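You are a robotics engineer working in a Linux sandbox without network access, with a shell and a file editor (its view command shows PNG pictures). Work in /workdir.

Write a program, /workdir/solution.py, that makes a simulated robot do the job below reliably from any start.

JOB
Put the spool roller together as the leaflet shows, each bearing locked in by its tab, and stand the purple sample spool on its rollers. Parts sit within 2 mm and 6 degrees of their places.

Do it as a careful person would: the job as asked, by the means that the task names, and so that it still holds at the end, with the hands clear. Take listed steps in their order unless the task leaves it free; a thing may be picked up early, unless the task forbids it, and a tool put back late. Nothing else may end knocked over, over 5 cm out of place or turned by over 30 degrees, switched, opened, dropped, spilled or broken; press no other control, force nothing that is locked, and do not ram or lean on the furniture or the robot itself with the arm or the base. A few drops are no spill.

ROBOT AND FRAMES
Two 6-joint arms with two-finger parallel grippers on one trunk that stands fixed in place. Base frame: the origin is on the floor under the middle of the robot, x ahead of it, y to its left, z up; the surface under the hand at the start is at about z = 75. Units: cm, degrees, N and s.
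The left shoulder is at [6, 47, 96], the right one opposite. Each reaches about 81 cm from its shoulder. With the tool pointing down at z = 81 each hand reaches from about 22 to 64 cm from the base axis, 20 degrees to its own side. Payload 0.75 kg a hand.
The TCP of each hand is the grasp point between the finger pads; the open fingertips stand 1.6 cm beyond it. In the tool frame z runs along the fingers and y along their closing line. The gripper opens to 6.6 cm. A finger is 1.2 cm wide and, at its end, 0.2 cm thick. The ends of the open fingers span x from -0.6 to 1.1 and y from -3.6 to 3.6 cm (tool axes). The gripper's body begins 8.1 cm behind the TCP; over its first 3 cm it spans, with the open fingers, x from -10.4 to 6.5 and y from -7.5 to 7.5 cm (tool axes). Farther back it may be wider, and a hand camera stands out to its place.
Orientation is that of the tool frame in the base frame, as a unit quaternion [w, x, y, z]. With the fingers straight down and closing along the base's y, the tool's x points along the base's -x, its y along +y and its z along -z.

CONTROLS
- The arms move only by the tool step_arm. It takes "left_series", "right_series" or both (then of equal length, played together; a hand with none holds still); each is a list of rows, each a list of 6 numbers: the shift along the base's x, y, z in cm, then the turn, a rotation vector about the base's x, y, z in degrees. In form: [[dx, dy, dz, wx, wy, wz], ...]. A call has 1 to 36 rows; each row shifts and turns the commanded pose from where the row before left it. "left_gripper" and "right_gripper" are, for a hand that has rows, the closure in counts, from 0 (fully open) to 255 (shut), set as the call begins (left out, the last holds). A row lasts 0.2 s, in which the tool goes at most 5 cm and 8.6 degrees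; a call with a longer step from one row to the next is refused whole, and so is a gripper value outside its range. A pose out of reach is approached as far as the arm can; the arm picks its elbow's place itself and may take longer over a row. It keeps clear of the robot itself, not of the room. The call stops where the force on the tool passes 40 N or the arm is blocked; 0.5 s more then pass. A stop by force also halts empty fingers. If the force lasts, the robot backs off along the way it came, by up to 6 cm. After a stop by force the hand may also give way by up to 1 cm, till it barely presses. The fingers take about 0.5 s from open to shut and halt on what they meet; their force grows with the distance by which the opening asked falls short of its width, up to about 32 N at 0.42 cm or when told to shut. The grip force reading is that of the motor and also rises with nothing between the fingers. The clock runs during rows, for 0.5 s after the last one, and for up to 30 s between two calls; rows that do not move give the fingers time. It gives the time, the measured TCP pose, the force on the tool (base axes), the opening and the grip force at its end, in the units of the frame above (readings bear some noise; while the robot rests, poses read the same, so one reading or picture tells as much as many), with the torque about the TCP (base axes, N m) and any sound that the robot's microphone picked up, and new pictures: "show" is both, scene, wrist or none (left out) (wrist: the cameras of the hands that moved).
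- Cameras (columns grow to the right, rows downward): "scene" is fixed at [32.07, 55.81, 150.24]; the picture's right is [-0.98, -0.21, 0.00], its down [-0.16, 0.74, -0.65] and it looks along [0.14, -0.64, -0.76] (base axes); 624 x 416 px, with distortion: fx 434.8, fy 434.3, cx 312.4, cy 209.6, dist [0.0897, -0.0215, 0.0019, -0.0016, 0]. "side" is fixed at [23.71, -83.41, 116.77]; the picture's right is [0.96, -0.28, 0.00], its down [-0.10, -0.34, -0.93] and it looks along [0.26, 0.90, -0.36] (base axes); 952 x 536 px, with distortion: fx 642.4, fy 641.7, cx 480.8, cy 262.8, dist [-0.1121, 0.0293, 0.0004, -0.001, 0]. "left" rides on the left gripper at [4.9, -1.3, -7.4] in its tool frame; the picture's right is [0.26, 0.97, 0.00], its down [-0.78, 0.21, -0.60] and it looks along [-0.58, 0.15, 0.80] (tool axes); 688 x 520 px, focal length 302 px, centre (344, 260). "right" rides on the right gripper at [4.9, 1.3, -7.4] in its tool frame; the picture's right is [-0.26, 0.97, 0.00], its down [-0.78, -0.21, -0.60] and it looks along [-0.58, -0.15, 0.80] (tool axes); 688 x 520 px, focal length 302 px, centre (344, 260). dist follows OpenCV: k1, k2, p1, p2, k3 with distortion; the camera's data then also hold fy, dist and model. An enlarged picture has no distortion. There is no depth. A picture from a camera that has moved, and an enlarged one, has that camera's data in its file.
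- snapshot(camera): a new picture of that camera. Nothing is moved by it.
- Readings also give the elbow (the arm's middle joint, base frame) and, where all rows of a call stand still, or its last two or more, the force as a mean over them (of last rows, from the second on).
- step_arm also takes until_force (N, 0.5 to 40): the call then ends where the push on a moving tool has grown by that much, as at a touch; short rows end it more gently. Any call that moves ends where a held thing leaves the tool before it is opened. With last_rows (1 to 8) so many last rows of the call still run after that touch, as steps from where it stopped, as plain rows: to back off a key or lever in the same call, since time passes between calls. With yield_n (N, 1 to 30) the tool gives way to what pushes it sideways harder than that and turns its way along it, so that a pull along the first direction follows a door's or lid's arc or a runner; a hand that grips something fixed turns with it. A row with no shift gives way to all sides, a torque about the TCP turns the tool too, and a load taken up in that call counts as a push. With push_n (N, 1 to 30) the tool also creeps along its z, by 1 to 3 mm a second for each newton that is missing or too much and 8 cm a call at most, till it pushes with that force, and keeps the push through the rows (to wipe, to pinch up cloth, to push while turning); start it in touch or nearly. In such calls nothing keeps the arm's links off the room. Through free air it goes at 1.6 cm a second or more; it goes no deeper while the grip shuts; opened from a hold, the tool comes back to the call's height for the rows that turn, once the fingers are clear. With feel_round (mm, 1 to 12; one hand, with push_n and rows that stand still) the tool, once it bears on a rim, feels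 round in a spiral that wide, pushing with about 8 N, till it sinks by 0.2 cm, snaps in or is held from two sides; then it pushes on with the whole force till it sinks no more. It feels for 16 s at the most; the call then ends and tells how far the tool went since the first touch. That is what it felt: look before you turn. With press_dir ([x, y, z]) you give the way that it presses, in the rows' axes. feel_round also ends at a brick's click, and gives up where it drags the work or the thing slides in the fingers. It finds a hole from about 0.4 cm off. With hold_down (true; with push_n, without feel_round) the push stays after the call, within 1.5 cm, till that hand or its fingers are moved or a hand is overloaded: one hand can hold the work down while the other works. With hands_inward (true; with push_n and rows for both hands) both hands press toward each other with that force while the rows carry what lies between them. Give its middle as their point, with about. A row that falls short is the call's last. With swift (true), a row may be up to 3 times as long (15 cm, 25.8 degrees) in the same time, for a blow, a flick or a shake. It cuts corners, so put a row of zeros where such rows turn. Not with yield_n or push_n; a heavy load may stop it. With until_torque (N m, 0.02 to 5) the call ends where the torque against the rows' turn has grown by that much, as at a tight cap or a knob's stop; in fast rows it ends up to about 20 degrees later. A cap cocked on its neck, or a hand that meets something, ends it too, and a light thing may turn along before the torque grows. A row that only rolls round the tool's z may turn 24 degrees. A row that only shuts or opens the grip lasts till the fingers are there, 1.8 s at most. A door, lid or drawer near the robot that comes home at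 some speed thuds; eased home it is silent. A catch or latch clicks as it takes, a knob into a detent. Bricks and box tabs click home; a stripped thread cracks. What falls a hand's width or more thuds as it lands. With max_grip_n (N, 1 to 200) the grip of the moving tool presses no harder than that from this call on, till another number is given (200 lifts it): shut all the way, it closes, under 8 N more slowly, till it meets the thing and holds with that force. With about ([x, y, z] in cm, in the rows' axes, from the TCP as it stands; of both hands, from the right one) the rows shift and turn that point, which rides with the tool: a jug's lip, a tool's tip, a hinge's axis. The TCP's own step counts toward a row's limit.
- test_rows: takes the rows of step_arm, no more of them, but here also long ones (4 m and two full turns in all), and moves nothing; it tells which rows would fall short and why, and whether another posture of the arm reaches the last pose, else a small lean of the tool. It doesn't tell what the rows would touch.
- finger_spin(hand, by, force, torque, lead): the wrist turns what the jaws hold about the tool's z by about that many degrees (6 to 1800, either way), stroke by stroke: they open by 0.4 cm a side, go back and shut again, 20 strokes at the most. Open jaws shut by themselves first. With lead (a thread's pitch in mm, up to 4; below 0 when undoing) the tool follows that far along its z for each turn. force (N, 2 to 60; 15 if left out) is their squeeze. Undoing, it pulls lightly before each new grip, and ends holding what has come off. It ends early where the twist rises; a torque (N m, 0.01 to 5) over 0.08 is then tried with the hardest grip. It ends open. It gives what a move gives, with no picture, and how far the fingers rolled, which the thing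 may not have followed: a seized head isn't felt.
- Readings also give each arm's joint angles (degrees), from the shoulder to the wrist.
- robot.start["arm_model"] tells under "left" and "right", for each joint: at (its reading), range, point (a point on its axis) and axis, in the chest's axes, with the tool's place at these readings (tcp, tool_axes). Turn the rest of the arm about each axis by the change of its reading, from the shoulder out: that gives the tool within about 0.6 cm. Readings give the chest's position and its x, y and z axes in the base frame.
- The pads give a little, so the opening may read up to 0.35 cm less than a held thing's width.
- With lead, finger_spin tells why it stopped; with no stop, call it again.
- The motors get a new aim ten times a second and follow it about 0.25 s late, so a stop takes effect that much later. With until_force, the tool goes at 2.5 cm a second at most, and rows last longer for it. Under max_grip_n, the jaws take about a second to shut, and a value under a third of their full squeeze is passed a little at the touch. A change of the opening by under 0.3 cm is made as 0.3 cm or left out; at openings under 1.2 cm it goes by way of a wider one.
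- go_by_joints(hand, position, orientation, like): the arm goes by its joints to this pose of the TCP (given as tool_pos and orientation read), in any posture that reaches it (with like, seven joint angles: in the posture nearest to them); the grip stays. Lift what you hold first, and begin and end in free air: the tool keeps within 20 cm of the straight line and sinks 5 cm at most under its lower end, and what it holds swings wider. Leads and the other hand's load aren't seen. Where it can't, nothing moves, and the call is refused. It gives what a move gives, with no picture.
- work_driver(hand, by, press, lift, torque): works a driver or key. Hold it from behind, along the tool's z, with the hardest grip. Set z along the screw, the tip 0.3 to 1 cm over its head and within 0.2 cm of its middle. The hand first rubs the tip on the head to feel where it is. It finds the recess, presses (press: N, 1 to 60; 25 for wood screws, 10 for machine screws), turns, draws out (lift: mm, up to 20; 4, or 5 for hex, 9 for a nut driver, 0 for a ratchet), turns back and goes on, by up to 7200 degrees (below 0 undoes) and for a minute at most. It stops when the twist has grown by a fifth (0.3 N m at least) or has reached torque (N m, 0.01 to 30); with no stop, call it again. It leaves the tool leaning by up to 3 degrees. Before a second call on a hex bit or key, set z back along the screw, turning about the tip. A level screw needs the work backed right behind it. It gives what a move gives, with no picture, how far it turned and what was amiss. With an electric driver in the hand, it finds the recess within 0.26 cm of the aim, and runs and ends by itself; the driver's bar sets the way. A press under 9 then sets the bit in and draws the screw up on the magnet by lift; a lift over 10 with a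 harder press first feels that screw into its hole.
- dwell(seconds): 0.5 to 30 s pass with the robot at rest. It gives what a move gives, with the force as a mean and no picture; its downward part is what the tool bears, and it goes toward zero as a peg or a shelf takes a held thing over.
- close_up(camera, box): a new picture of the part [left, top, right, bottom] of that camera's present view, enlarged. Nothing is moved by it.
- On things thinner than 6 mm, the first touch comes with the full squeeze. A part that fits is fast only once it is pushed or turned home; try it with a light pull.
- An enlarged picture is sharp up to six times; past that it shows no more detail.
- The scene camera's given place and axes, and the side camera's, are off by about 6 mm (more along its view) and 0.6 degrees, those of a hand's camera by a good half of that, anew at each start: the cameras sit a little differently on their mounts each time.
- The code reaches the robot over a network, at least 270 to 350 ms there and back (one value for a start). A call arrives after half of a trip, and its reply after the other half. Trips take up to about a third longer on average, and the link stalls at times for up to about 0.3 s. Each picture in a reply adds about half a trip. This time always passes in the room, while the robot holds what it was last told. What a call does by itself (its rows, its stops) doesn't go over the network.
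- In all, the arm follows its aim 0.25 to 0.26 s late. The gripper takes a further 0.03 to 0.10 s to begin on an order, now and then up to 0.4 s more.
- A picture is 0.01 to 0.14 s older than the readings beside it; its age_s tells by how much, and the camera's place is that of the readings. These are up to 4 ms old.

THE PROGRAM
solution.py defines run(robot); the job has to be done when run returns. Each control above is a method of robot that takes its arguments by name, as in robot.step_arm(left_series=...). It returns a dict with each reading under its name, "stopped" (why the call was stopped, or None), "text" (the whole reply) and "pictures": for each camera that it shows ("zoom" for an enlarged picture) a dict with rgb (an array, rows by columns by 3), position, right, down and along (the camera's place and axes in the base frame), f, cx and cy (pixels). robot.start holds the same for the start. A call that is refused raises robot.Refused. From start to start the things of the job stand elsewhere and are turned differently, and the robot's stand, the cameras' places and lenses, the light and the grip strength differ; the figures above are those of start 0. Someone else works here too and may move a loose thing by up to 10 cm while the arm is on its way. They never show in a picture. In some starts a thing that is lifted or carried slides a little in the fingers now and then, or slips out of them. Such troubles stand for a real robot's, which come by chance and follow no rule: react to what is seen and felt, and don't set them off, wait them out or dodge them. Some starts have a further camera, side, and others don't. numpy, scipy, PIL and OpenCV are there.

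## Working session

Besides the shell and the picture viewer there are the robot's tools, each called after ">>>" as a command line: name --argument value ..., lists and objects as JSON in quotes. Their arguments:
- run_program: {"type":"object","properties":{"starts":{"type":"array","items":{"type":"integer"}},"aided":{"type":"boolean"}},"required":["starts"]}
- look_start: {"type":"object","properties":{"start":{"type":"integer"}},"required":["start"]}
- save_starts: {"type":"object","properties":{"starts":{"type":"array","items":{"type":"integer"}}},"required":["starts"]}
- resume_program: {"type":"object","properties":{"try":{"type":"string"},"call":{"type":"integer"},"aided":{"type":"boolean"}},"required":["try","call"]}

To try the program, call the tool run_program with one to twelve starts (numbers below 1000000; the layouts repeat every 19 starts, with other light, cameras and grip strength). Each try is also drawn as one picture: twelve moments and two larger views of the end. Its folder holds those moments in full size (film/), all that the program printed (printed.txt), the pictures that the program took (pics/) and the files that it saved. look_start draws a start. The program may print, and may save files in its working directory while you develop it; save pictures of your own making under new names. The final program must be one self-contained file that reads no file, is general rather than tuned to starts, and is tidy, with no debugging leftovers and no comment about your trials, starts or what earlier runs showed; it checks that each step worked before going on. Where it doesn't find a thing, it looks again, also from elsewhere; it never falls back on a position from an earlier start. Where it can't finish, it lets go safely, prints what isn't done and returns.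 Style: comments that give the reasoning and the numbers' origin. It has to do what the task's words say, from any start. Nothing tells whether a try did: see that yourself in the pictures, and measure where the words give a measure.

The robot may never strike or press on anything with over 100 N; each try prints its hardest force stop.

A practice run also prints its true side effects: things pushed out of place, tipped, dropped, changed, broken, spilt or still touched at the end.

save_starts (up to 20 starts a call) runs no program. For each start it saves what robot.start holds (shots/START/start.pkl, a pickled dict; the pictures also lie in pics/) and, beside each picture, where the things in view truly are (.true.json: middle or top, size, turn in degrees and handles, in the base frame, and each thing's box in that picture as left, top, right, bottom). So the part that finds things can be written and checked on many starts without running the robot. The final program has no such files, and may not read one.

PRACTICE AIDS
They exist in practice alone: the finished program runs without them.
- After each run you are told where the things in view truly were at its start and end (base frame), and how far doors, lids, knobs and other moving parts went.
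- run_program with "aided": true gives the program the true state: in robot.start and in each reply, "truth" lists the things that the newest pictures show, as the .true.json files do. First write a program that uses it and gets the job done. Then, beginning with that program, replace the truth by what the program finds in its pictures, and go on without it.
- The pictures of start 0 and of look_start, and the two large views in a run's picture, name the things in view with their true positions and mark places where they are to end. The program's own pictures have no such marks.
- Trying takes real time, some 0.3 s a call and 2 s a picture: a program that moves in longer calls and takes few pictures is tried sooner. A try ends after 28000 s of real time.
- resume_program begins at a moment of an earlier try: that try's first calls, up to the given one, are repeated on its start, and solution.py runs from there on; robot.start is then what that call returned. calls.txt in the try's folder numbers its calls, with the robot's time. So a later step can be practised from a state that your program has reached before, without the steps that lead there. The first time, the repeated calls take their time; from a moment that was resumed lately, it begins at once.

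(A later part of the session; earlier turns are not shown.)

```bash
cd /workdir/dev; cat src/10_geo.py src/30_arm.py
```

```text
"""Put the spool roller together as the leaflet shows, and stand the sample spool on its rollers.

The parts fit with less than a millimetre of play, while the arms' readings are off by several
millimetres and degrees and their joints are soft. So the program
  1. calibrates both arms against the two side frames, as the hand cameras see them,
  2. finds each part by laying the edges of its model on enlarged pictures,
  3. chooses arm and grasp by reach and clearance, and relays a part that no one grasp serves,
  4. measures the part in the fingers and its place just before they meet, and feels the rest,
  5. checks the part in a picture before it goes on, and takes a failed step up again.

Units are cm, degrees and N. A pose is a 4 x 4 matrix, in the robot's axes unless said otherwise;
"base" always means the roller's base plate. A nudge is a shift and a rotation vector: six numbers.
"""
import collections
import contextlib
import copy
import functools
import itertools
import math

import cv2
import numpy as np
from scipy.ndimage import gaussian_filter1d
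from scipy.spatial import ConvexHull

# -------------------------------------------------------------------------------------------- Poses

X, Y, UP = np.eye(3)
RAD = math.pi / 180


def rot(vector):
    """The rotation matrix of a rotation vector."""
    return cv2.Rodrigues(np.asarray(vector, float) * RAD)[0]


def rotvec(R):
    """The rotation vector of a rotation matrix."""
    return cv2.Rodrigues(np.ascontiguousarray(R))[0].ravel() / RAD


def pose(turn=(0, 0, 0), at=(0, 0, 0)):
    """A pose from a rotation (matrix or vector) and a place."""
    T = np.eye(4)
    T[:3, :3] = turn if np.ndim(turn) == 2 else rot(turn)
    T[:3, 3] = at
    return T


def inv(T):
    return pose(T[:3, :3].T, -T[:3, :3].T @ T[:3, 3])


def carry(T, points):
    """Points given in the axes of T, in the outer axes."""
    return np.asarray(points) @ T[:3, :3].T + T[:3, 3]


def nudge(T, step):
    """T shifted by step[:3] and turned in place by step[3:], both along the outer axes."""
    return pose(rot(step[3:]) @ T[:3, :3], T[:3, 3] + step[:3])


def apart(T, T0):
    """The nudge that takes T0 to T."""
    return np.concatenate([T[:3, 3] - T0[:3, 3], rotvec(T[:3, :3] @ T0[:3, :3].T)])


def shifted(T, by):
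    return pose(T[:3, :3], T[:3, 3] + by)


def back_off(T, by):
    """A tool pose drawn back along the fingers."""
    return T @ pose(at=(0, 0, -by))


def about(pivot, turn):
    """The motion that turns about a point."""
    return pose(turn, pivot) @ pose(at=np.negative(pivot))


def level(T, z):
    """T set upright at that height, with its heading kept."""
    return pose((0, 0, math.atan2(T[1, 0], T[0, 0]) / RAD), (*T[:2, 3], z))


def unit(v):
    return v / (np.linalg.norm(v, axis=-1, keepdims=True) + 1e-12)


def norm(v):
    return float(np.linalg.norm(v))


def angle(a, b):
    return math.acos(np.clip(unit(a) @ unit(b), -1, 1)) / RAD


def spread(sigmas, T=None, pivot=None):
    """The covariance of a nudge of T, from deviations along and about the axes of pivot."""
    cov = np.diag(np.square(sigmas, dtype=float))
    if T is None:
        return cov
    pivot = T if pivot is None else pivot
    A = np.kron(np.eye(2), pivot[:3, :3])
    A[:3, 3:] = np.cross(pivot[:3, :3].T, T[:3, 3] - pivot[:3, 3]).T * RAD
    return A @ cov @ A.T


def blurred(info, cov):
    """What is left of an information matrix once an error of covariance cov is added."""
    return info - info @ np.linalg.solve(info + np.linalg.inv(cov), info)


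def fuse(expected, cov, seen, info):
    """Weigh a pose seen against one expected; gives the result and their misfit in deviations."""
    miss = apart(seen, expected)
    step = np.linalg.solve(np.linalg.inv(cov) + info, info @ miss)
    return nudge(expected, step), math.sqrt(max(0.0, miss @ blurred(info, cov) @ miss))


# --------------------------------------------------------------------------------------------- Arms
# Joints are in the order waist, shoulder, elbow, forearm roll, wrist pitch, wrist roll.

# From the robot's arm model: the links' lengths, and the upper arm's slant at zero.
UPPER_ARM, FOREARM, HAND, ELBOW_BEND = 30.594, 30.0, 20.0, 11.31
# The joints' working ranges: those of the arm model or less, so that there is room to correct.
JOINTS_FROM, JOINTS_TO = np.array([-60, -60, 0, -110, 18, -168]), np.array([130, 67, 160, 110, 121, 168])
# The tool pointing straight down.
DOWN = np.diag([-1.0, 1.0, -1.0])
# The widest gap, and the middle of the pads, which lies off the TCP (see FINGER).
OPEN, PAD_X = 6.6, 0.35
PAD = np.array([PAD_X, 0, 1.2])
# The hand cameras' pictures, in pixels.
VIEW, FOCAL = np.array([688, 520]), 302.3
# The servos' gains of this type of arm in N m/rad, turned into N cm a degree.
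STIFFNESS = np.array([43, 265, 227, 78, 37, 10.4]) * 100 * RAD
# Measured as the gap between aims and readings: how far an aim must lead before friction lets the
# joint follow, and how far each joint sags when the upper arm, the forearm, the tool's z or its x is level.
DEAD_BAND = np.array([0.2, 0.72, 0.43, 0.1, 0.1, 0.3])
WEIGHT = np.array([[0, 0, 0, 0], [1.0, 0.46, 0.09, 0], [0, 0.62, 0, 0],
                   [0, 0, 0.63, 0], [0, 0, 0.52, 0], [0, 0, 0, -0.23]])
MOST_ROWS = 36


class Stopped(Exception):
    """A move ended early."""


def play(orders, gap=None):
    """Send joint aims, a row each, to one arm or to both: orders is {arm: aims}."""
    rows = {arm: arm.rows(aims) for arm, aims in orders.items()}
    grips = {} if gap is None else {arm.name + '_gripper': round(255 * (1 - min(gap, OPEN) / OPEN)) for arm in orders}
    first = next(iter(orders))
    for i in range(0, len(rows[first]), MOST_ROWS):
        reply = first.robot.step_arm(**{arm.name + '_series': rows[arm][i:i + MOST_ROWS] for arm in orders}, **grips)
        for arm, aims in orders.items():
            arm.read(reply)
            arm.aim = aims[:i + MOST_ROWS][-1]
        # After a row that is out of reach, the rest of the way would be played from a wrong place.
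        if reply['stopped'] or 'out of reach' in reply['text']:
            for arm in orders:
                arm.take_aim()
            raise Stopped(reply['stopped'] or 'a pose is out of reach')
        # Friction alone shows as up to 15 N, and no step here needs more than 10 N besides.
        if max(norm(arm.force) for arm in orders) > 28:
            raise Stopped('the hand presses on something')


class Arm:
    """One arm, moved in true poses: its readings are corrected by what its camera has seen.

    q are the joint angles as read, aim those that the robot steers for. The force reading drowns
    in friction, so a touch is told by where the hand gets to, and a force is made by aiming beyond.
    """

    def __init__(self, robot, name):
        self.robot, self.name = robot, name
        self.side = 1 if name == 'left' else -1
        self.shoulder = np.array([6.0, 47.0 * self.side, 96.0])
        self.signs = np.array([-self.side, 1, 1, -self.side, 1, -self.side])
        self.read(robot.start)
        # way tells on which side of its dead band each aim lies; sag is what WEIGHT leaves unexplained.
        self.aim, self.way = self.q.copy(), np.zeros(6)
        self.sag, self.empty_sag = np.zeros(6), np.zeros(6)
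        self.held, self.hold, self.grasp = None, None, None
        self.drawn_mount, self.skew = inv(self.read_pose) @ camera_pose(robot.start['pictures'][name]), np.zeros(3)
        self.set_errors(np.zeros(18))

    def set_errors(self, errors):
        """Offsets of the six joints, of the arm's foot (a nudge) and of the camera on its mount (a nudge)."""
        self.errors = errors
        self.foot = nudge(pose(at=self.shoulder), errors[6:12]) @ pose(at=-self.shoulder)
        self.mount = nudge(self.drawn_mount, errors[12:])

    def links(self, q):
        """The tool's pose by the drawing, with each joint's axis and a point on it."""
        a = q * self.signs
        turned = rot((0, 0, a[0]))
        forearm = turned @ rot((0, a[1] + a[2], 0))
        rolled = forearm @ rot((0, 0, a[3]))
        R = rolled @ rot((0, a[4], 0)) @ rot((0, 0, a[5]))
        elbow = self.shoulder + UPPER_ARM * (turned @ rot((0, a[1] + ELBOW_BEND, 0)))[:, 2]
        wrist = elbow + FOREARM * forearm[:, 2]
        axes = np.array([UP, turned[:, 1], turned[:, 1], forearm[:, 2], rolled[:, 1], R[:, 2]])
        points = np.array([self.shoulder, self.shoulder, elbow, wrist, wrist, wrist])
        return pose(R, wrist + HAND * R[:, 2]), axes * self.signs[:, None], points

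    def solve(self, T, least_bend=0.0):
        """The joint angles (elbow up) of a pose by the drawing; the arm stretches out if it is too far."""
        x, y, z = T[:3, 3] - HAND * T[:3, 2] - self.shoulder
        cos = (x * x + y * y + z * z - UPPER_ARM ** 2 - FOREARM ** 2) / (2 * UPPER_ARM * FOREARM)
        bend = max(least_bend * RAD, math.acos(min(1.0, max(-1.0, cos))))
        heading = math.atan2(y, x)
        rise = math.atan2(math.hypot(x, y), z) - math.atan2(FOREARM * math.sin(bend),
                                                            UPPER_ARM + FOREARM * math.cos(bend))
        M = (rot((0, 0, heading / RAD)) @ rot((0, (rise + bend) / RAD, 0))).T @ T[:3, :3]
        q = np.array([heading, rise, bend, math.atan2(M[1, 2], M[0, 2]),
                      math.acos(min(1.0, max(-1.0, M[2, 2]))), math.atan2(M[2, 1], -M[2, 0])])
        return q / RAD * self.signs + [0, -ELBOW_BEND, ELBOW_BEND, 0, 0, 0]

    def tool_at(self, q):
        """The tool's true pose at these readings."""
        return self.foot @ self.links(q + self.errors[:6])[0]

    def joints_for(self, T):
        """The readings at a true pose. The robot follows no aim with a straighter elbow than 18 degrees."""
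        return self.solve(inv(self.foot) @ T, 18) - self.errors[:6]

    def room(self, T):
        """By how many degrees the joints keep inside their working ranges at this pose."""
        q = self.joints_for(T)
        stretch = norm(T[:3, 3] - HAND * T[:3, 2] - carry(self.foot, self.shoulder))
        # At those 18 degrees the wrist is 59.8 cm out, and a centimetre less is worth 6 degrees or more.
        return min(np.min(q - JOINTS_FROM), np.min(JOINTS_TO - q), 6 * (59.8 - stretch))

    @property
    def tool(self):
        return self.tool_at(self.q)

    def read(self, reply):
        w, *v = reply[self.name + '_orientation']
        turn = unit(np.array(v)) * 2 * math.atan2(norm(v), w) / RAD
        self.read_pose = pose(turn, reply[self.name + '_tool_pos'])
        # The pose is given more finely than the joint angles are.
        self.q = self.solve(self.read_pose)
        self.gap = reply[self.name + '_finger_gap']
        self.force = np.array(reply[self.name + '_contact_force'])
        self.reply = reply

    def rows(self, aims):
        """The rows of step_arm that lead from the present aim through these."""
        poses = [self.links(q)[0] for q in [self.aim, *aims]]
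        return [apart(b, a).tolist() for a, b in zip(poses, poses[1:])]

    def take_aim(self):
        """Give the arm its own pose as its aim, so that the aim is known again."""
        self.aim, self.way = self.q.copy(), np.zeros(6)
        with contextlib.suppress(self.robot.Refused):
            self.read(self.robot.go_by_joints(hand=self.name, position=list(self.reply[self.name + '_tool_pos']),
                                              orientation=list(self.reply[self.name + '_orientation'])))

    def droop(self, q):
        """How far the aims must lead the joints to carry the arm's weight."""
        T, axes, points = self.links(q)
        levers = np.array([unit(points[2] - points[1]), unit(points[3] - points[2]), T[:3, 2], T[:3, 0]])
        return self.sag + (axes * (WEIGHT @ np.cross(levers, UP))).sum(1)

    def take_up_slack(self, way, aim):
        """The aim, moved across each joint's dead band to the side that the joint is to go."""
        before, self.way = self.way, np.clip(way, -1, 1)
        return aim + DEAD_BAND * (self.way - before)

    def pressing(self, T, force, rows=3):
        """Aims that lead to T and beyond it by as much as makes the soft joints push with that force."""
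        q = self.joints_for(T)
        _, axes, points = self.links(q)
        bend = np.cross(axes, carry(T, PAD) - points) @ force / STIFFNESS
        start = self.take_up_slack((q - self.q) / 0.1 + bend / DEAD_BAND, self.aim)
        goal = q + self.droop(q) + bend + DEAD_BAND * self.way
        return [start + (goal - start) * i / rows for i in range(rows + 1)]

    def press(self, force):
        """Push with that force from where the hand is."""
        play({self: self.pressing(self.tool, force)})

    def follow(self, path, speed=2.5, rest=2, learn=0.25, gap=None):
        """Move through joint angles at most speed cm a row, rest some rows, and learn that share of the sag."""
        aims, before, last = [], self.q, self.aim
        for q in path:
            ready = self.take_up_slack((q - before) / 0.1, last)
            if not aims and speed <= 1.5:
                # Else the joints would set off one by one, and the hand stray by up to 4 mm.
                aims, last = [ready], ready
            goal = q + self.droop(q) + DEAD_BAND * self.way
            step = apart(self.links(goal)[0], self.links(last)[0])
            # A row may turn by 8.6 degrees; 6.5 leave room for the bow of a way by the joints.
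            n = math.ceil(max(norm(step[:3]) / speed, np.abs(goal - last).max() / (2.4 * speed),
                              norm(step[3:]) / 6.5, 1e-6))
            aims += [last + (goal - last) * (i + 1) / n for i in range(n)]
            start, before, last = before, q, goal
        play({self: aims + [last] * rest}, gap)
        slack = self.aim - self.q - self.droop(self.q)
        # Friction and load together keep no joint more than 2 degrees from its aim.
        if learn and np.abs(slack).max() > 4:
            self.take_aim()
            raise Stopped(f'the {self.name} arm is held back')
        moved = np.abs(self.q - start) > 0.12
        expected = np.where(moved, DEAD_BAND * np.sign(self.q - start), np.clip(slack, -DEAD_BAND, DEAD_BAND))
        self.sag += (slack - expected) * learn

    def line(self, T, start=None):
        """Joint angles along the straight way to T, at most 2 cm and 5 degrees apart."""
        start = self.tool if start is None else start
        step = apart(T, start)
        n = math.ceil(max(norm(step[:3]) / 2.0, norm(step[3:]) / 5, 1e-6))
        return [self.joints_for(nudge(start, step * (i + 1) / n)) for i in range(n)]

    def move(self, T, **options):
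        """Go straight to T through free air."""
        self.follow(self.line(T), **options)

    def glide(self, *poses, speed=0.25):
        """Move slowly through these poses, on a way where the tool may touch something."""
        path = [q for a, b in zip((self.tool, *poses), poses) for q in self.line(b, a)]
        self.follow(path, speed, rest=1, learn=0)

    def settle(self, T, point=PAD):
        """Correct until a point of the tool is where it would be at T; the joints scatter by 1 mm."""
        for _ in range(3):
            if norm((carry(self.tool, point) - carry(T, point)) * [1, 1, 0.6]) < 0.1:
                break
            self.follow([self.joints_for(T)], rest=1)

    def grip(self, gap):
        """Set the fingers; four rows at rest cover their delay and their half second of travel."""
        play({self: [self.aim] * 4}, gap)

    def take_up(self, thing, grasp, hold):
        """Note that the hand has a thing, at the pose hold in the tool's axes."""
        self.held, self.grasp, self.hold, self.empty_sag = thing, grasp, hold, self.sag.copy()

    def unload(self):
        """Forget the sag that came from the held thing's weight; the small parts cause none to speak of."""
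        if self.held.kind in (BASE, SPOOL):
            self.sag = self.empty_sag.copy()

    def put_off(self):
        """Note that the hand bears its thing no more."""
        self.unload()
        self.held.T, self.held = self.tool @ self.hold, None

    def fingers(self, T=None, gap=None):
        """The fingers as (shape, pose), with the tool at T."""
        T, gap = self.tool if T is None else T, self.gap if gap is None else gap
        return [(shape, T @ pose(at=(0, side * gap / 2, 0))) for side, shape in FINGERS.items()]

    def bulk(self, T):
        """The gripper's body and the forearm as (shape, pose), with the tool at T."""
        _, axes, points = self.links(self.joints_for(T) + self.errors[:6])
        along = unit(points[3] - points[2])
        forearm = self.foot @ pose(np.array([np.cross(axes[2], along), axes[2], along]).T, points[2])
        return [(PALM, T), (FOREARM_BODY, forearm)]

    def load(self, T):
        return [(self.held.shape, T @ self.hold)] if self.held else []

    def body(self, T, gap):
        return self.fingers(T, gap) + self.bulk(T) + self.load(T)

    def sight(self, point, turn, tilt):
        """A way up from point: tilt off the vertical, and turned inward from the way to the shoulder."""
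        x, y, _ = self.shoulder - point
        return rot((0, 0, math.atan2(y, x) / RAD + self.side * turn)) @ rot((0, tilt, 0)) @ UP

    def find_skew(self):
        """The camera's given place is off the readings by a shift of up to 1.5 mm that does not turn with the hand.

        So with the hand rolled to one side and then to the other, it can be told from the camera's mount.
        """
        middle, mounts = self.q.copy(), []
        for roll in (-90, 90):
            self.follow([middle + (0, 0, 0, 0, 0, roll)], 4, rest=4)
            camera = camera_pose(self.robot.snapshot(camera=self.name)['pictures'][self.name])
            mounts.append(inv(self.read_pose) @ camera)
        self.drawn_mount = nudge(mounts[0], apart(mounts[1], mounts[0]) / 2)
        self.skew = apart(self.read_pose @ self.drawn_mount, camera)[:3]
        self.set_errors(self.errors)

    def picture(self, point, radius):
        """A picture of that radius round a point; it is sharp up to a sixfold enlargement."""
        x, y, z = carry(inv(self.tool @ self.mount), point)
        z = max(z, 1.0)
        half = VIEW / 2 * np.clip(radius * FOCAL / z / (VIEW[1] / 2), 1 / 6, 1)
        middle = np.clip(VIEW / 2 + np.array([x, y]) * FOCAL / z, half, VIEW - half)
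        reply = self.robot.close_up(camera=self.name, box=[round(v) for v in (*(middle - half), *(middle + half))])
        raw, = reply['pictures'].values()
        # Between calls the arm creeps by 0.1 mm a second; the camera's given place tells how far.
        self.q = self.solve(shifted(camera_pose(raw), self.skew) @ inv(self.drawn_mount))
        return Picture(raw, self.tool @ self.mount, self.fingers() + self.load(self.tool))
```

```bash
cd /workdir; grep -n -i -E "push|Trying|CP |sits|cant" runs/061_start264/log.txt | sed -n 1,400p | awk '/push_home/{f=1} f' | cut -c1-170 | head -150
```

```text
205:== CP 356 push_home bearing t 877 cpu 140 pics 132
207:  sits 360 left bearing True [-0.03  0.07 -0.   -0.48 -0.   -0.11] out 1.51 sp 0.80 sh 0.87 vw 0.91 col 1.00 p080_sits
209:  sits 362 right bearing True [ 0.01 -0.02 -0.01 -0.32  0.   -0.43] out 1.44 sp 0.80 sh 0.80 vw 0.91 col 1.00 p082_sits
210:     push 0.14 0.3 -> 1.86 [-0.08  1.93 -0.3 ] [-0.21  1.78 -0.05] [ 0.1  1.  -3. ] [-0.3 -0.4 -2. ]
211:     push 0.3 0.3 -> 1.51 [-0.07  1.64 -0.26] [ 0.01  1.39 -0.36] [-2.9  4.1  2.1] [-2.1 -1.9  1.9]
212:     push 0.3 0.3 -> 1.18 [ 0.02  1.32 -0.25] [ 0.01  1.05 -0.24] [-2.1  3.7  2.2] [-2.1 -1.3 -1.6]
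213:     push 0.14 0.3 -> 1.02 [-0.02  1.18 -0.33] [-0.09  0.87 -0.35] [-2.3  2.9  1.1] [-1.6 -2.4  1.6]
214:     push 0.14 0.3 -> 0.91 [-0.08  1.   -0.3 ] [ 0.08  0.83 -0.28] [-1.2  1.5 -1.8] [ 1.1 -0.2 -3.3]
215:     push 0.14 0.3 -> 0.77 [ 0.01  0.86 -0.26] [ 0.04  0.68 -0.41] [-3.4  3.4  2.4] [-2.3 -0.7  1.8]
216:     push 0.14 0.3 -> 0.61 [ 0.08  0.72 -0.25] [-0.18  0.51 -0.01] [-1.8  3.7  1.4] [-0.1 -1.8 -3. ]
217:     push 0.14 0.3 -> 0.54 [-0.04  0.59 -0.23] [-0.24  0.5  -0.23] [-2.5  3.5  1.4] [-0.3 -3.2  4.1]
218:     push 0.14 0.3 -> 0.57 [ 0.04  0.53 -0.42] [-0.14  0.61 -0.51] [-1.8  5.5  2.5] [ 1.5 -2.2  1.2]
219:     push 0.14 1 -> 0.47 [ 0.18  0.48 -0.29] [ 0.28  0.46 -0.09] [ 0.2  3.  -2. ] [ 1.5 -2.1 -0.7]
220:     push 0.14 0.3 -> 0.29 [ 0.14  0.35 -0.19] [ 0.15  0.23 -0.39] [ 1.7 -3.  -3.2] [-2.2 -2.4  1.8]
221:     push 0.14 0.3 -> 0.28 [ 0.11  0.33 -0.18] [-0.14  0.22 -0.45] [-0.1  3.1  1.3] [-0.7 -2.9 -3.1]
222:     push 0.14 1 -> 0.13 [-0.27  0.12 -0.19] [ 0.12  0.15 -0.29] [-0.8  2.9  2.1] [ 2.4 -0.5 -3.7]
223:     push 0.14 0.3 -> 0.11 [-0.06  0.11 -0.45] [ 0.07  0.11 -0.42] [-2.5  6.6  2.4] [-2.5 -6.2  2.3]
224:     push 0.14 1 -> 0.12 [ 0.04  0.14 -0.51] [-0.09  0.1  -0.29] [-0.8  5.1 -2.2] [-0.3 -4.4 -5. ]
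225:     push -0.3 0 -> 0.35 [-0.22  0.33 -0.15] [ 0.09  0.38 -0.13] [ 3.  -3.6 -2.7] [ 2.3  2.3 -2.8]
227:  sits 392 left bearing True [ 0.   -1.28 -0.01 -0.49 -0.07  0.29] out 0.18 sp 0.85 sh 0.89 vw 0.59 col 1.00 p084_sits
229:  sits 394 right bearing True [-0.01 -1.3  -0.02 -0.17 -0.   -0.07] out 0.16 sp 0.82 sh 0.94 vw 0.58 col 1.00 p086_sits
230:== CP 394 build_in bearing t 949 cpu 149 pics 140
242:  sits 426 right bearing True [ 0.02  0.12 -0.   -0.42 -0.    0.09] out 1.57 sp 0.81 sh 0.84 vw 0.91 col 1.00 p092_sits
243:== CP 426 build_in bearing t 1019 cpu 156 pics 147
264:  sits 477 left bearing True [-0.01 -0.05 -0.03 -0.53  0.   -0.23] out 1.41 sp 0.81 sh 0.85 vw 0.91 col 1.00 p101_sits
265:== CP 477 push_home bearing t 1154 cpu 175 pics 158
267:  sits 481 left bearing True [-0.02 -0.01  0.02 -0.27 -0.    0.23] out 1.43 sp 0.79 sh 0.88 vw 0.94 col 1.00 p103_sits
269:  sits 483 right bearing True [ 0.02  0.14 -0.    0.12  0.   -0.38] out 1.59 sp 0.78 sh 0.85 vw 1.00 col 1.00 p105_sits
270:     push 0.14 0.3 -> 1.93 [ 0.01  1.82 -0.2 ] [-0.05  2.04 -0.19] [-1.7  1.9  0.7] [ 1.9  0.4 -3.5]
271:     push 0.3 0.3 -> 1.58 [-0.06  1.43 -0.28] [ 0.01  1.72 -0.32] [-3.4  2.5  1.9] [-1.9 -0.7  2.8]
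272:     push 0.3 0.3 -> 1.22 [-0.01  1.09 -0.28] [-0.03  1.36 -0.32] [-2.7  3.9  1.9] [-2.6 -1.9  2.8]
273:     push 0.3 0.3 -> 0.88 [-0.    0.69 -0.24] [-0.11  1.06 -0.2 ] [-3.3  4.5  2. ] [-2.3 -2.   0.2]
274:     push 0.14 0.3 -> 0.76 [ 0.17  0.59 -0.32] [ 0.05  0.92 -0.41] [-3.4  5.6  2.3] [-2.3 -0.8  2. ]
275:     push 0.14 0.3 -> 0.70 [ 0.14  0.61 -0.38] [ 0.02  0.78 -0.33] [-2.4  3.8  0.1] [-0.2 -1.2 -2.2]
276:     push 0.14 0.3 -> 0.62 [ 0.15  0.53 -0.28] [-0.12  0.7  -0.24] [ 1.7 -1.4 -2. ] [-1.8 -0.9  1.9]
277:     push 0.14 0.3 -> 0.59 [ 0.08  0.56 -0.34] [ 0.06  0.61 -0.36] [ 1.7  0.1 -1.9] [ 1.1 -0.4  1.1]
278:     push 0.14 1 -> 0.52 [ 0.    0.57 -0.25] [-0.08  0.47 -0.23] [ 4.2 -1.3 -2.6] [-0.3 -3.2  2.1]
279:     push 0.14 0.3 -> 0.50 [-0.09  0.55 -0.28] [-0.04  0.45 -0.37] [-3.6  6.9  3.1] [-2.5 -3.4  1.8]
280:     push 0.14 1 -> 0.40 [ 0.09  0.52 -0.22] [-0.04  0.28 -0.37] [-1.4  5.8  3.5] [ 2.4 -1.3 -3.6]
281:     push 0.14 0.3 -> 0.39 [ 0.06  0.51 -0.22] [ 0.1   0.27 -0.36] [-1.   4.8  2.5] [-0.1 -2.3 -2.9]
282:     push 0.14 1 -> 0.40 [ 0.19  0.53 -0.25] [-0.07  0.26 -0.34] [-0.1  4.1  2.6] [ 0.3 -3.1 -1.2]
283:     push -0.3 0 -> 0.59 [-0.43  0.69 -0.33] [ 0.26  0.5  -0.1 ] [ 4.1 -4.5 -2.3] [ 3.4  2.  -2.5]
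284:     push 0.14 0.3 -> 0.47 [-0.07  0.58 -0.44] [-0.1   0.37 -0.44] [-3.2  4.1  1.4] [-2.3 -1.7  0.8]
285:     push 0.14 0.3 -> 0.46 [ 0.02  0.59 -0.5 ] [-0.22  0.34 -0.5 ] [-2.7  6.2  3. ] [-0.3 -2.4  2.1]
286:     push 0.14 2 -> 0.43 [ 0.18  0.56 -0.39] [ 0.09  0.29 -0.47] [-3.3  9.7  3. ] [ 3.4 -1.8  0.9]
287:     push -0.3 0 -> 0.64 [-0.13  0.78 -0.46] [ 0.17  0.49 -0.54] [ 3.1 -4.5 -2.5] [ 2.7  2.2 -1.9]
288:     push 0.14 0.3 -> 0.48 [-0.08  0.64 -0.1 ] [-0.09  0.31  0.19] [-0.4  1.6 -1.3] [-0.5 -0.3 -2.7]
289:     push 0.14 0.3 -> 0.38 [0.02 0.48 0.13] [-0.09  0.27 -0.04] [-3.4  6.2  0.5] [-2.3 -2.3  1.7]
290:     push 0.14 0.3 -> 0.37 [0.25 0.49 0.01] [-0.09  0.26 -0.04] [-1.9  6.7  3.3] [ 1.2 -2.7 -0.2]
291:     push 0.14 2 -> 0.38 [0.2  0.48 0.02] [ 0.22  0.27 -0.15] [2.6 2.6 1.3] [ 2.6 -2.8 -2.6]
292:     push -0.3 0 -> 0.53 [-0.32  0.61 -0.  ] [0.14 0.44 0.16] [ 3.2 -3.6 -3.9] [ 1.4  0.5 -1.7]
293:     push 0.14 0.3 -> 0.44 [-0.06  0.54 -0.27] [-0.15  0.34 -0.29] [-2.9  4.6  2.9] [-1.3 -1.8  1.6]
294:     push 0.14 0.3 -> 0.44 [ 0.1   0.57 -0.42] [-0.24  0.31 -0.33] [-3.8  7.2  2.8] [ 1.6 -1.6  0.5]
295:     push 0.14 4 -> 0.39 [ 0.15  0.52 -0.23] [ 0.22  0.27 -0.32] [ 3.4  4.7 -0.3] [ 2.7 -5.   0.2]
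296:     push 0.14 0.3 -> 0.41 [ 0.14  0.55 -0.26] [ 0.1   0.27 -0.44] [0.7 2.3 0.6] [-2.4 -4.4  1.6]
297:     push 0.14 4 -> 0.40 [-0.02  0.58 -0.32] [-0.01  0.22 -0.33] [2.5 6.  0.7] [ 1.6 -8.7 -3.7]
298:     push -0.3 0 -> 0.57 [-0.35  0.72 -0.33] [ 0.1   0.43 -0.07] [ 3.  -3.5 -3. ] [ 3.3  1.7 -3.2]
300:  sits 528 left bearing True [ 0.01 -1.3  -0.04 -0.47 -0.    0.13] out 0.17 sp 0.84 sh 0.91 vw 0.65 col 1.00 p107_sits
302:  sits 532 right bearing True [-0.02 -1.3  -0.02 -0.29 -0.   -0.26] out 0.17 sp 0.83 sh 0.92 vw 0.59 col 1.00 p109_sits
304:  sits 536 left bearing True [-0.01 -0.92 -0.   12.86  0.55  0.11] out 0.53 sp 0.68 sh 0.88 vw 0.84 col 1.00 p111_sits
306:  sits 540 right bearing True [ 0.02 -1.29 -0.02 -0.19  0.    0.16] out 0.17 sp 0.80 sh 0.92 vw 0.62 col 1.00 p113_sits
307:Trying again: a bearing does not go home
309:== CP 540 push_home bearing t 1306 cpu 190 pics 170
311:  sits 544 left bearing True [ 0.01 -0.91  0.   13.04  1.35  0.78] out 0.55 sp 0.71 sh 0.88 vw 0.79 col 1.00 p115_sits
313:  sits 546 right bearing True [ 0.01 -1.28 -0.02 -0.06 -0.   -0.13] out 0.18 sp 0.84 sh 0.92 vw 0.66 col 0.99 p117_sits
314:     push 0.14 0.3 -> 0.88 [-0.12  1.06 -0.51] [-0.04  0.71 -0.25] [-2.3  3.1  1.7] [-2.8 -2.   2.7]
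315:     push 0.14 0.3 -> 0.70 [-0.05  0.93 -0.46] [ 0.06  0.48 -0.28] [-3.2  2.6  1.4] [-2.1 -1.6  0.5]
316:     push 0.14 0.3 -> 0.52 [ 0.02  0.83 -0.44] [ 0.06  0.21 -0.33] [-3.   3.2  2.3] [-1.5 -1.3  1.5]
317:     push 0.14 0.3 -> 0.45 [ 0.08  0.78 -0.45] [-0.09  0.11 -0.32] [-3.6  3.7  0.2] [-1.9 -2.7  1.9]
318:     push 0.14 0.3 -> 0.40 [ 0.03  0.68 -0.49] [-0.08  0.11 -0.35] [-2.6  3.2  2.5] [ 0.3 -2.  -1.8]
319:     push 0.14 0.3 -> 0.40 [ 0.06  0.67 -0.49] [-0.    0.12 -0.27] [-2.1  4.9  1.2] [ 2.9 -1.1 -2.4]
320:     push 0.14 1 -> 0.38 [ 0.2   0.64 -0.36] [ 0.    0.12 -0.31] [-1.4  4.8  2.2] [-2.1 -4.2  0.8]
321:     push -0.3 0 -> 0.56 [-0.09  0.87 -0.57] [ 0.17  0.25 -0.18] [ 2.6 -4.6 -1.9] [ 2.5  2.1 -4. ]
322:     push 0.14 0.3 -> 0.48 [-0.01  0.84 -0.54] [-0.12  0.12 -0.47] [-0.6  1.1 -2.6] [-2.7 -2.8  2.2]
323:     push 0.14 0.3 -> 0.39 [-0.1   0.68 -0.32] [-0.12  0.11 -0.47] [-2.6  1.6 -0.9] [-1.8 -2.1 -1.9]
324:     push 0.14 0.3 -> 0.39 [ 0.11  0.65 -0.49] [-0.03  0.13 -0.51] [-3.2  5.8  2.3] [ 2.3 -1.  -2.7]
325:     push 0.14 2 -> 0.36 [ 0.2   0.61 -0.36] [-0.01  0.11 -0.43] [-1.2  6.2  1.5] [ 2.9 -3.   0.5]
326:     push -0.3 0 -> 0.55 [-0.08  0.79 -0.54] [ 0.23  0.31 -0.37] [ 2.8 -4.2 -2.8] [ 2.6  1.5 -2.9]
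327:     push 0.14 0.3 -> 0.42 [-0.    0.7  -0.17] [-0.12  0.14  0.05] [ 0.1 -0.1 -3.2] [-0.9 -1.4 -2.6]
328:     push 0.14 0.3 -> 0.35 [-0.    0.6   0.07] [-0.06  0.1   0.  ] [-0.1  0.4 -2.3] [ 0.5 -1.5  0.4]
329:     push 0.14 0.3 -> 0.30 [-0.    0.5   0.18] [ 0.01  0.09 -0.15] [-1.3  4.   1.5] [-2.1 -3.3  1. ]
330:     push 0.14 0.3 -> 0.31 [0.06 0.54 0.08] [ 0.06  0.09 -0.07] [-2.3  4.8  2.1] [ 0.7 -1.7 -3.4]
331:     push 0.14 2 -> 0.32 [ 0.12  0.58 -0.01] [-0.14  0.06  0.08] [-2.4  7.9  1.8] [ 1.9 -6.2 -0.3]
332:     push -0.3 0 -> 0.60 [-0.04  0.94 -0.06] [ 0.29  0.26 -0.03] [ 2.9 -3.6 -3.6] [ 2.8  2.2 -2.2]
333:     push 0.14 0.3 -> 0.45 [-0.1   0.81 -0.18] [-0.06  0.1  -0.32] [-2.7  3.5  2.9] [-2.5 -2.2  1.4]
334:     push 0.14 0.3 -> 0.42 [-0.08  0.73 -0.37] [-0.16  0.12 -0.18] [-2.2  4.2  1.7] [ 1.5 -0.7 -3.4]
335:     push 0.14 4 -> 0.33 [ 0.01  0.54 -0.23] [ 0.16  0.11 -0.4 ] [0.5 9.3 2.9] [ 1.  -7.   2.3]
336:     push 0.14 0.3 -> 0.37 [ 0.13  0.61 -0.47] [ 0.05  0.12 -0.38] [-4.   6.9  2.2] [-2.2 -4.  -0.5]
337:     push 0.14 4 -> 0.33 [-0.03  0.58 -0.22] [-0.05  0.09 -0.28] [ 3.8  3.4 -1.3] [-0.7 -8.5 -3.3]
338:     push -0.3 0 -> 0.61 [-0.07  0.9  -0.35] [ 0.11  0.31 -0.27] [ 3.6 -3.8 -2.6] [ 2.8  1.6 -2. ]
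340:  sits 590 left bearing True [ 0.01 -1.3  -0.03 -0.39 -0.    0.1 ] out 0.17 sp 0.87 sh 0.92 vw 0.63 col 1.00 p119_sits
342:  sits 594 right bearing True [-0.   -1.3  -0.03 -0.31 -0.   -0.22] out 0.17 sp 0.85 sh 0.90 vw 0.57 col 1.00 p121_sits
344:  sits 598 left bearing True [-0.   -0.92 -0.   12.46 -1.32  0.36] out 0.53 sp 0.71 sh 0.90 vw 0.82 col 1.00 p123_sits
346:  sits 602 right bearing True [ 0.03 -1.21  0.08  0.46 -0.    1.47] out 0.19 sp 0.92 sh 0.76 vw 0.83 col 1.00 p125_sits
347:Trying again: a bearing does not go home
349:== CP 602 push_home bearing t 1454 cpu 204 pics 182
351:  sits 606 left bearing True [ 0.01 -0.91  0.02 12.66  1.29  1.26] out 0.54 sp 0.73 sh 0.90 vw 0.79 col 1.00 p127_sits
353:  sits 608 right bearing True [ 0.01 -1.28 -0.01 -0.04  0.   -0.25] out 0.17 sp 0.86 sh 0.94 vw 0.61 col 1.00 p129_sits
354:     push 0.14 0.3 -> 0.74 [-0.05  0.83 -0.28] [-0.1   0.65 -0.21] [-1.2  2.   0.9] [ 0.  -1.2  1.2]
355:     push 0.14 0.3 -> 0.55 [-0.04  0.64 -0.59] [ 0.05  0.45 -0.34] [-2.   4.7  2.5] [-1.  -1.3  2.1]
356:     push 0.14 0.3 -> 0.45 [ 0.16  0.54 -0.41] [ 0.02  0.36 -0.37] [-2.7  6.5  0.9] [-0.7 -1.5 -0.7]
357:     push 0.14 0.3 -> 0.39 [ 0.32  0.52 -0.43] [ 0.01  0.25 -0.33] [-3.2  7.1  2.5] [-1.  -2.2 -1.1]
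358:     push 0.14 0.3 -> 0.38 [ 0.32  0.56 -0.47] [ 0.    0.21 -0.32] [ 2.3  0.3 -0.5] [-2.7 -3.6  1.4]
359:     push 0.14 1 -> 0.40 [ 0.15  0.64 -0.67] [-0.17  0.16 -0.26] [ 4.4 -1.8 -2. ] [-2.  -4.1 -0.9]
360:     push -0.3 0 -> 0.55 [-0.27  0.78 -0.48] [ 0.19  0.33 -0.31] [ 3.3 -3.5 -2.3] [ 2.9  1.5 -2.1]
361:     push 0.14 0.3 -> 0.39 [-0.12  0.63 -0.43] [-0.03  0.16 -0.52] [-3.2  3.3  2.1] [-2.1 -2.   1.1]
362:     push 0.14 0.3 -> 0.37 [ 0.11  0.59 -0.54] [-0.13  0.16 -0.46] [-3.3  5.6  2.1] [ 0.7 -3.8 -0.2]
363:     push 0.14 2 -> 0.36 [ 0.11  0.52 -0.44] [ 0.01  0.2  -0.45] [ 0.2  6.3 -0.3] [ 2.  -3.  -0.3]
364:     push -0.3 0 -> 0.51 [-0.05  0.68 -0.42] [ 0.08  0.35 -0.34] [ 2.5 -4.3 -2.3] [ 2.7  1.8 -3. ]
365:     push 0.14 0.3 -> 0.34 [-0.1   0.51 -0.07] [-0.06  0.18 -0.  ] [-0.1  1.4 -2.7] [-0.8 -1.1 -3.1]
366:     push 0.14 0.3 -> 0.29 [0.29 0.43 0.14] [-0.14  0.14 -0.11] [-0.8  3.2 -2.3] [-1.5 -4.   2.5]
367:     push 0.14 0.3 -> 0.30 [0.19 0.45 0.07] [-0.03  0.14  0.04] [ 3.5 -1.3 -2.2] [ 3.   0.8 -2.4]
368:     push 0.14 2 -> 0.29 [0.15 0.46 0.06] [0.13 0.12 0.02] [ 4.2 -0.2 -3.1] [ 0.2 -4.3  0.2]
369:     push -0.3 0 -> 0.46 [-0.4   0.7   0.04] [ 0.28  0.22 -0.01] [ 3.4 -4.  -3.2] [ 2.8  1.8 -2.1]
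370:     push 0.14 0.3 -> 0.36 [-0.18  0.59 -0.32] [-0.07  0.13 -0.43] [-2.4  3.9  0.7] [-2.1 -2.6  1.9]
371:     push 0.14 0.3 -> 0.36 [-0.08  0.58 -0.48] [-0.18  0.15 -0.3 ] [-3.3  6.5  2.1] [-0.1 -2.9 -0.6]
372:     push 0.14 4 -> 0.33 [ 0.09  0.52 -0.34] [ 0.13  0.14 -0.3 ] [-1.9 10.1  0.2] [ 2.2 -8.4  0.6]
373:     push -0.3 0 -> 0.51 [ 0.    0.81 -0.37] [ 0.08  0.22 -0.17] [ 3.1 -3.  -2.6] [ 1.7  1.8 -3.1]
375:  sits 647 left bearing True [ 0.01 -1.29 -0.02 -0.35  0.    0.08] out 0.17 sp 0.86 sh 0.90 vw 0.61 col 1.00 p131_sits
377:  sits 651 right bearing True [-0.01 -1.29 -0.02 -0.25 -0.   -0.31] out 0.17 sp 0.83 sh 0.92 vw 0.57 col 0.99 p133_sits
379:  sits 655 left bearing True [-0.   -0.91  0.02 12.   -0.   -0.17] out 0.53 sp 0.73 sh 0.90 vw 0.84 col 1.00 p135_sits
381:  sits 659 right bearing True [ 0.01 -1.3  -0.03 -0.35 -0.    0.23] out 0.17 sp 0.82 sh 0.94 vw 0.62 col 1.00 p137_sits
382:Trying again: a bearing does not go home
384:== CP 659 push_home bearing t 1596 cpu 218 pics 194
386:  sits 663 left bearing True [-0.   -0.91  0.02 12.12  0.01  0.15] out 0.53 sp 0.73 sh 0.92 vw 0.79 col 1.00 p139_sits
388:  sits 665 right bearing True [ 0.01 -1.27 -0.01 -0.02 -0.   -0.18] out 0.18 sp 0.85 sh 0.94 vw 0.62 col 1.00 p141_sits
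389:     push 0.14 0.3 -> 0.83 [-0.15  0.89 -0.5 ] [-0.05  0.76 -0.27] [-3.4  4.2  2.9] [ 0.  -1.4 -0.4]
390:     push 0.14 0.3 -> 0.73 [-0.13  0.78 -0.53] [ 0.01  0.68 -0.29] [-2.3  4.1  1.5] [ 0.2 -0.2  0.1]
391:     push 0.14 0.3 -> 0.57 [ 0.04  0.59 -0.48] [ 0.08  0.55 -0.35] [-4.1  4.2  1.1] [-2.3 -1.   1.4]
392:     push 0.14 0.3 -> 0.46 [ 0.14  0.54 -0.38] [-0.08  0.38 -0.25] [-3.   4.6  0.5] [-0.4 -2.6 -0.1]
393:     push 0.14 0.3 -> 0.39 [ 0.29  0.49 -0.36] [-0.17  0.29 -0.25] [-1.8  5.   3. ] [-2.1 -2.1  1.8]
394:     push 0.14 0.3 -> 0.42 [ 0.24  0.58 -0.5 ] [ 0.01  0.25 -0.32] [ 2.1  0.6 -0.8] [ 1.4 -1.   0.9]
395:     push 0.14 1 -> 0.39 [-0.04  0.59 -0.58] [ 0.1   0.18 -0.37] [ 3.1 -0.2 -1.3] [-2.5 -4.6  2.5]
396:     push -0.3 0 -> 0.57 [-0.27  0.81 -0.43] [ 0.19  0.34 -0.22] [ 2.4 -2.5 -3.6] [ 2.7  2.4 -2.3]
397:     push 0.14 0.3 -> 0.47 [-0.15  0.73 -0.46] [-0.03  0.21 -0.51] [-2.5  3.6  0.8] [-1.6 -1.8  2.3]
398:     push 0.14 0.3 -> 0.39 [-0.05  0.63 -0.47] [-0.18  0.15 -0.5 ] [-1.8  3.7  2.8] [-2.7 -3.2  0.2]
399:     push 0.14 0.3 -> 0.38 [ 0.04  0.6  -0.54] [-0.09  0.16 -0.52] [-2.8  6.6  2.4] [ 2.8 -0.8 -2.1]
400:     push 0.14 2 -> 0.38 [ 0.16  0.58 -0.45] [-0.03  0.17 -0.39] [ 0.9  4.8 -1.5] [ 2.6 -3.8 -0.5]
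401:     push -0.3 0 -> 0.55 [-0.21  0.77 -0.44] [ 0.2   0.34 -0.47] [ 2.8 -4.6 -3.1] [ 2.   1.9 -2.3]
402:     push 0.14 0.3 -> 0.40 [ 0.01  0.62 -0.11] [-0.07  0.18  0.06] [ 0.   0.8 -2.2] [ 0.  -1.  -3.6]
403:     push 0.14 0.3 -> 0.31 [0.11 0.47 0.1 ] [-0.07  0.15 -0.12] [-0.5  1.8 -2.2] [-1.8 -3.2  2.2]
404:     push 0.14 0.3 -> 0.27 [0.19 0.35 0.22] [-0.03  0.2  -0.1 ] [-1.7  6.1  1.4] [ 3.1 -0.8 -2.6]
405:     push 0.14 2 -> 0.28 [ 0.28  0.42 -0.02] [0.02 0.14 0.07] [-2.6  7.7  3. ] [-0.3 -5.8 -0.8]
406:     push -0.3 0 -> 0.46 [-0.29  0.59 -0.08] [0.33 0.33 0.06] [ 2.8 -4.2 -3. ] [ 2.   2.4 -2.5]
407:     push 0.14 0.3 -> 0.34 [-0.23  0.41 -0.26] [-0.07  0.26 -0.36] [-3.9  3.9  2.4] [-1.8 -1.2  1.8]
408:     push 0.14 0.3 -> 0.28 [ 0.11  0.37 -0.39] [-0.18  0.19 -0.28] [-2.9  5.8  2.4] [-0.1 -2.2 -2.1]
409:     push 0.14 0.3 -> 0.26 [ 0.23  0.32 -0.35] [-0.08  0.2  -0.29] [ 2.6 -1.3 -2.2] [ 3.4  0.3 -2.8]
410:     push 0.14 4 -> 0.11 [-0.35  0.1  -0.39] [ 0.08  0.12 -0.23] [2.7 4.  0.5] [ 3.5 -5.9 -0.3]
411:     push 0.14 0.3 -> 0.13 [ 0.05  0.1  -0.39] [ 0.06  0.16 -0.48] [-2.7  4.2  2.6] [-2.5 -3.   1.2]
412:     push 0.14 4 -> 0.10 [ 0.11  0.1  -0.33] [ 0.04  0.11 -0.38] [0.  8.3 0.3] [ 3.4 -8.2 -0.9]
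```

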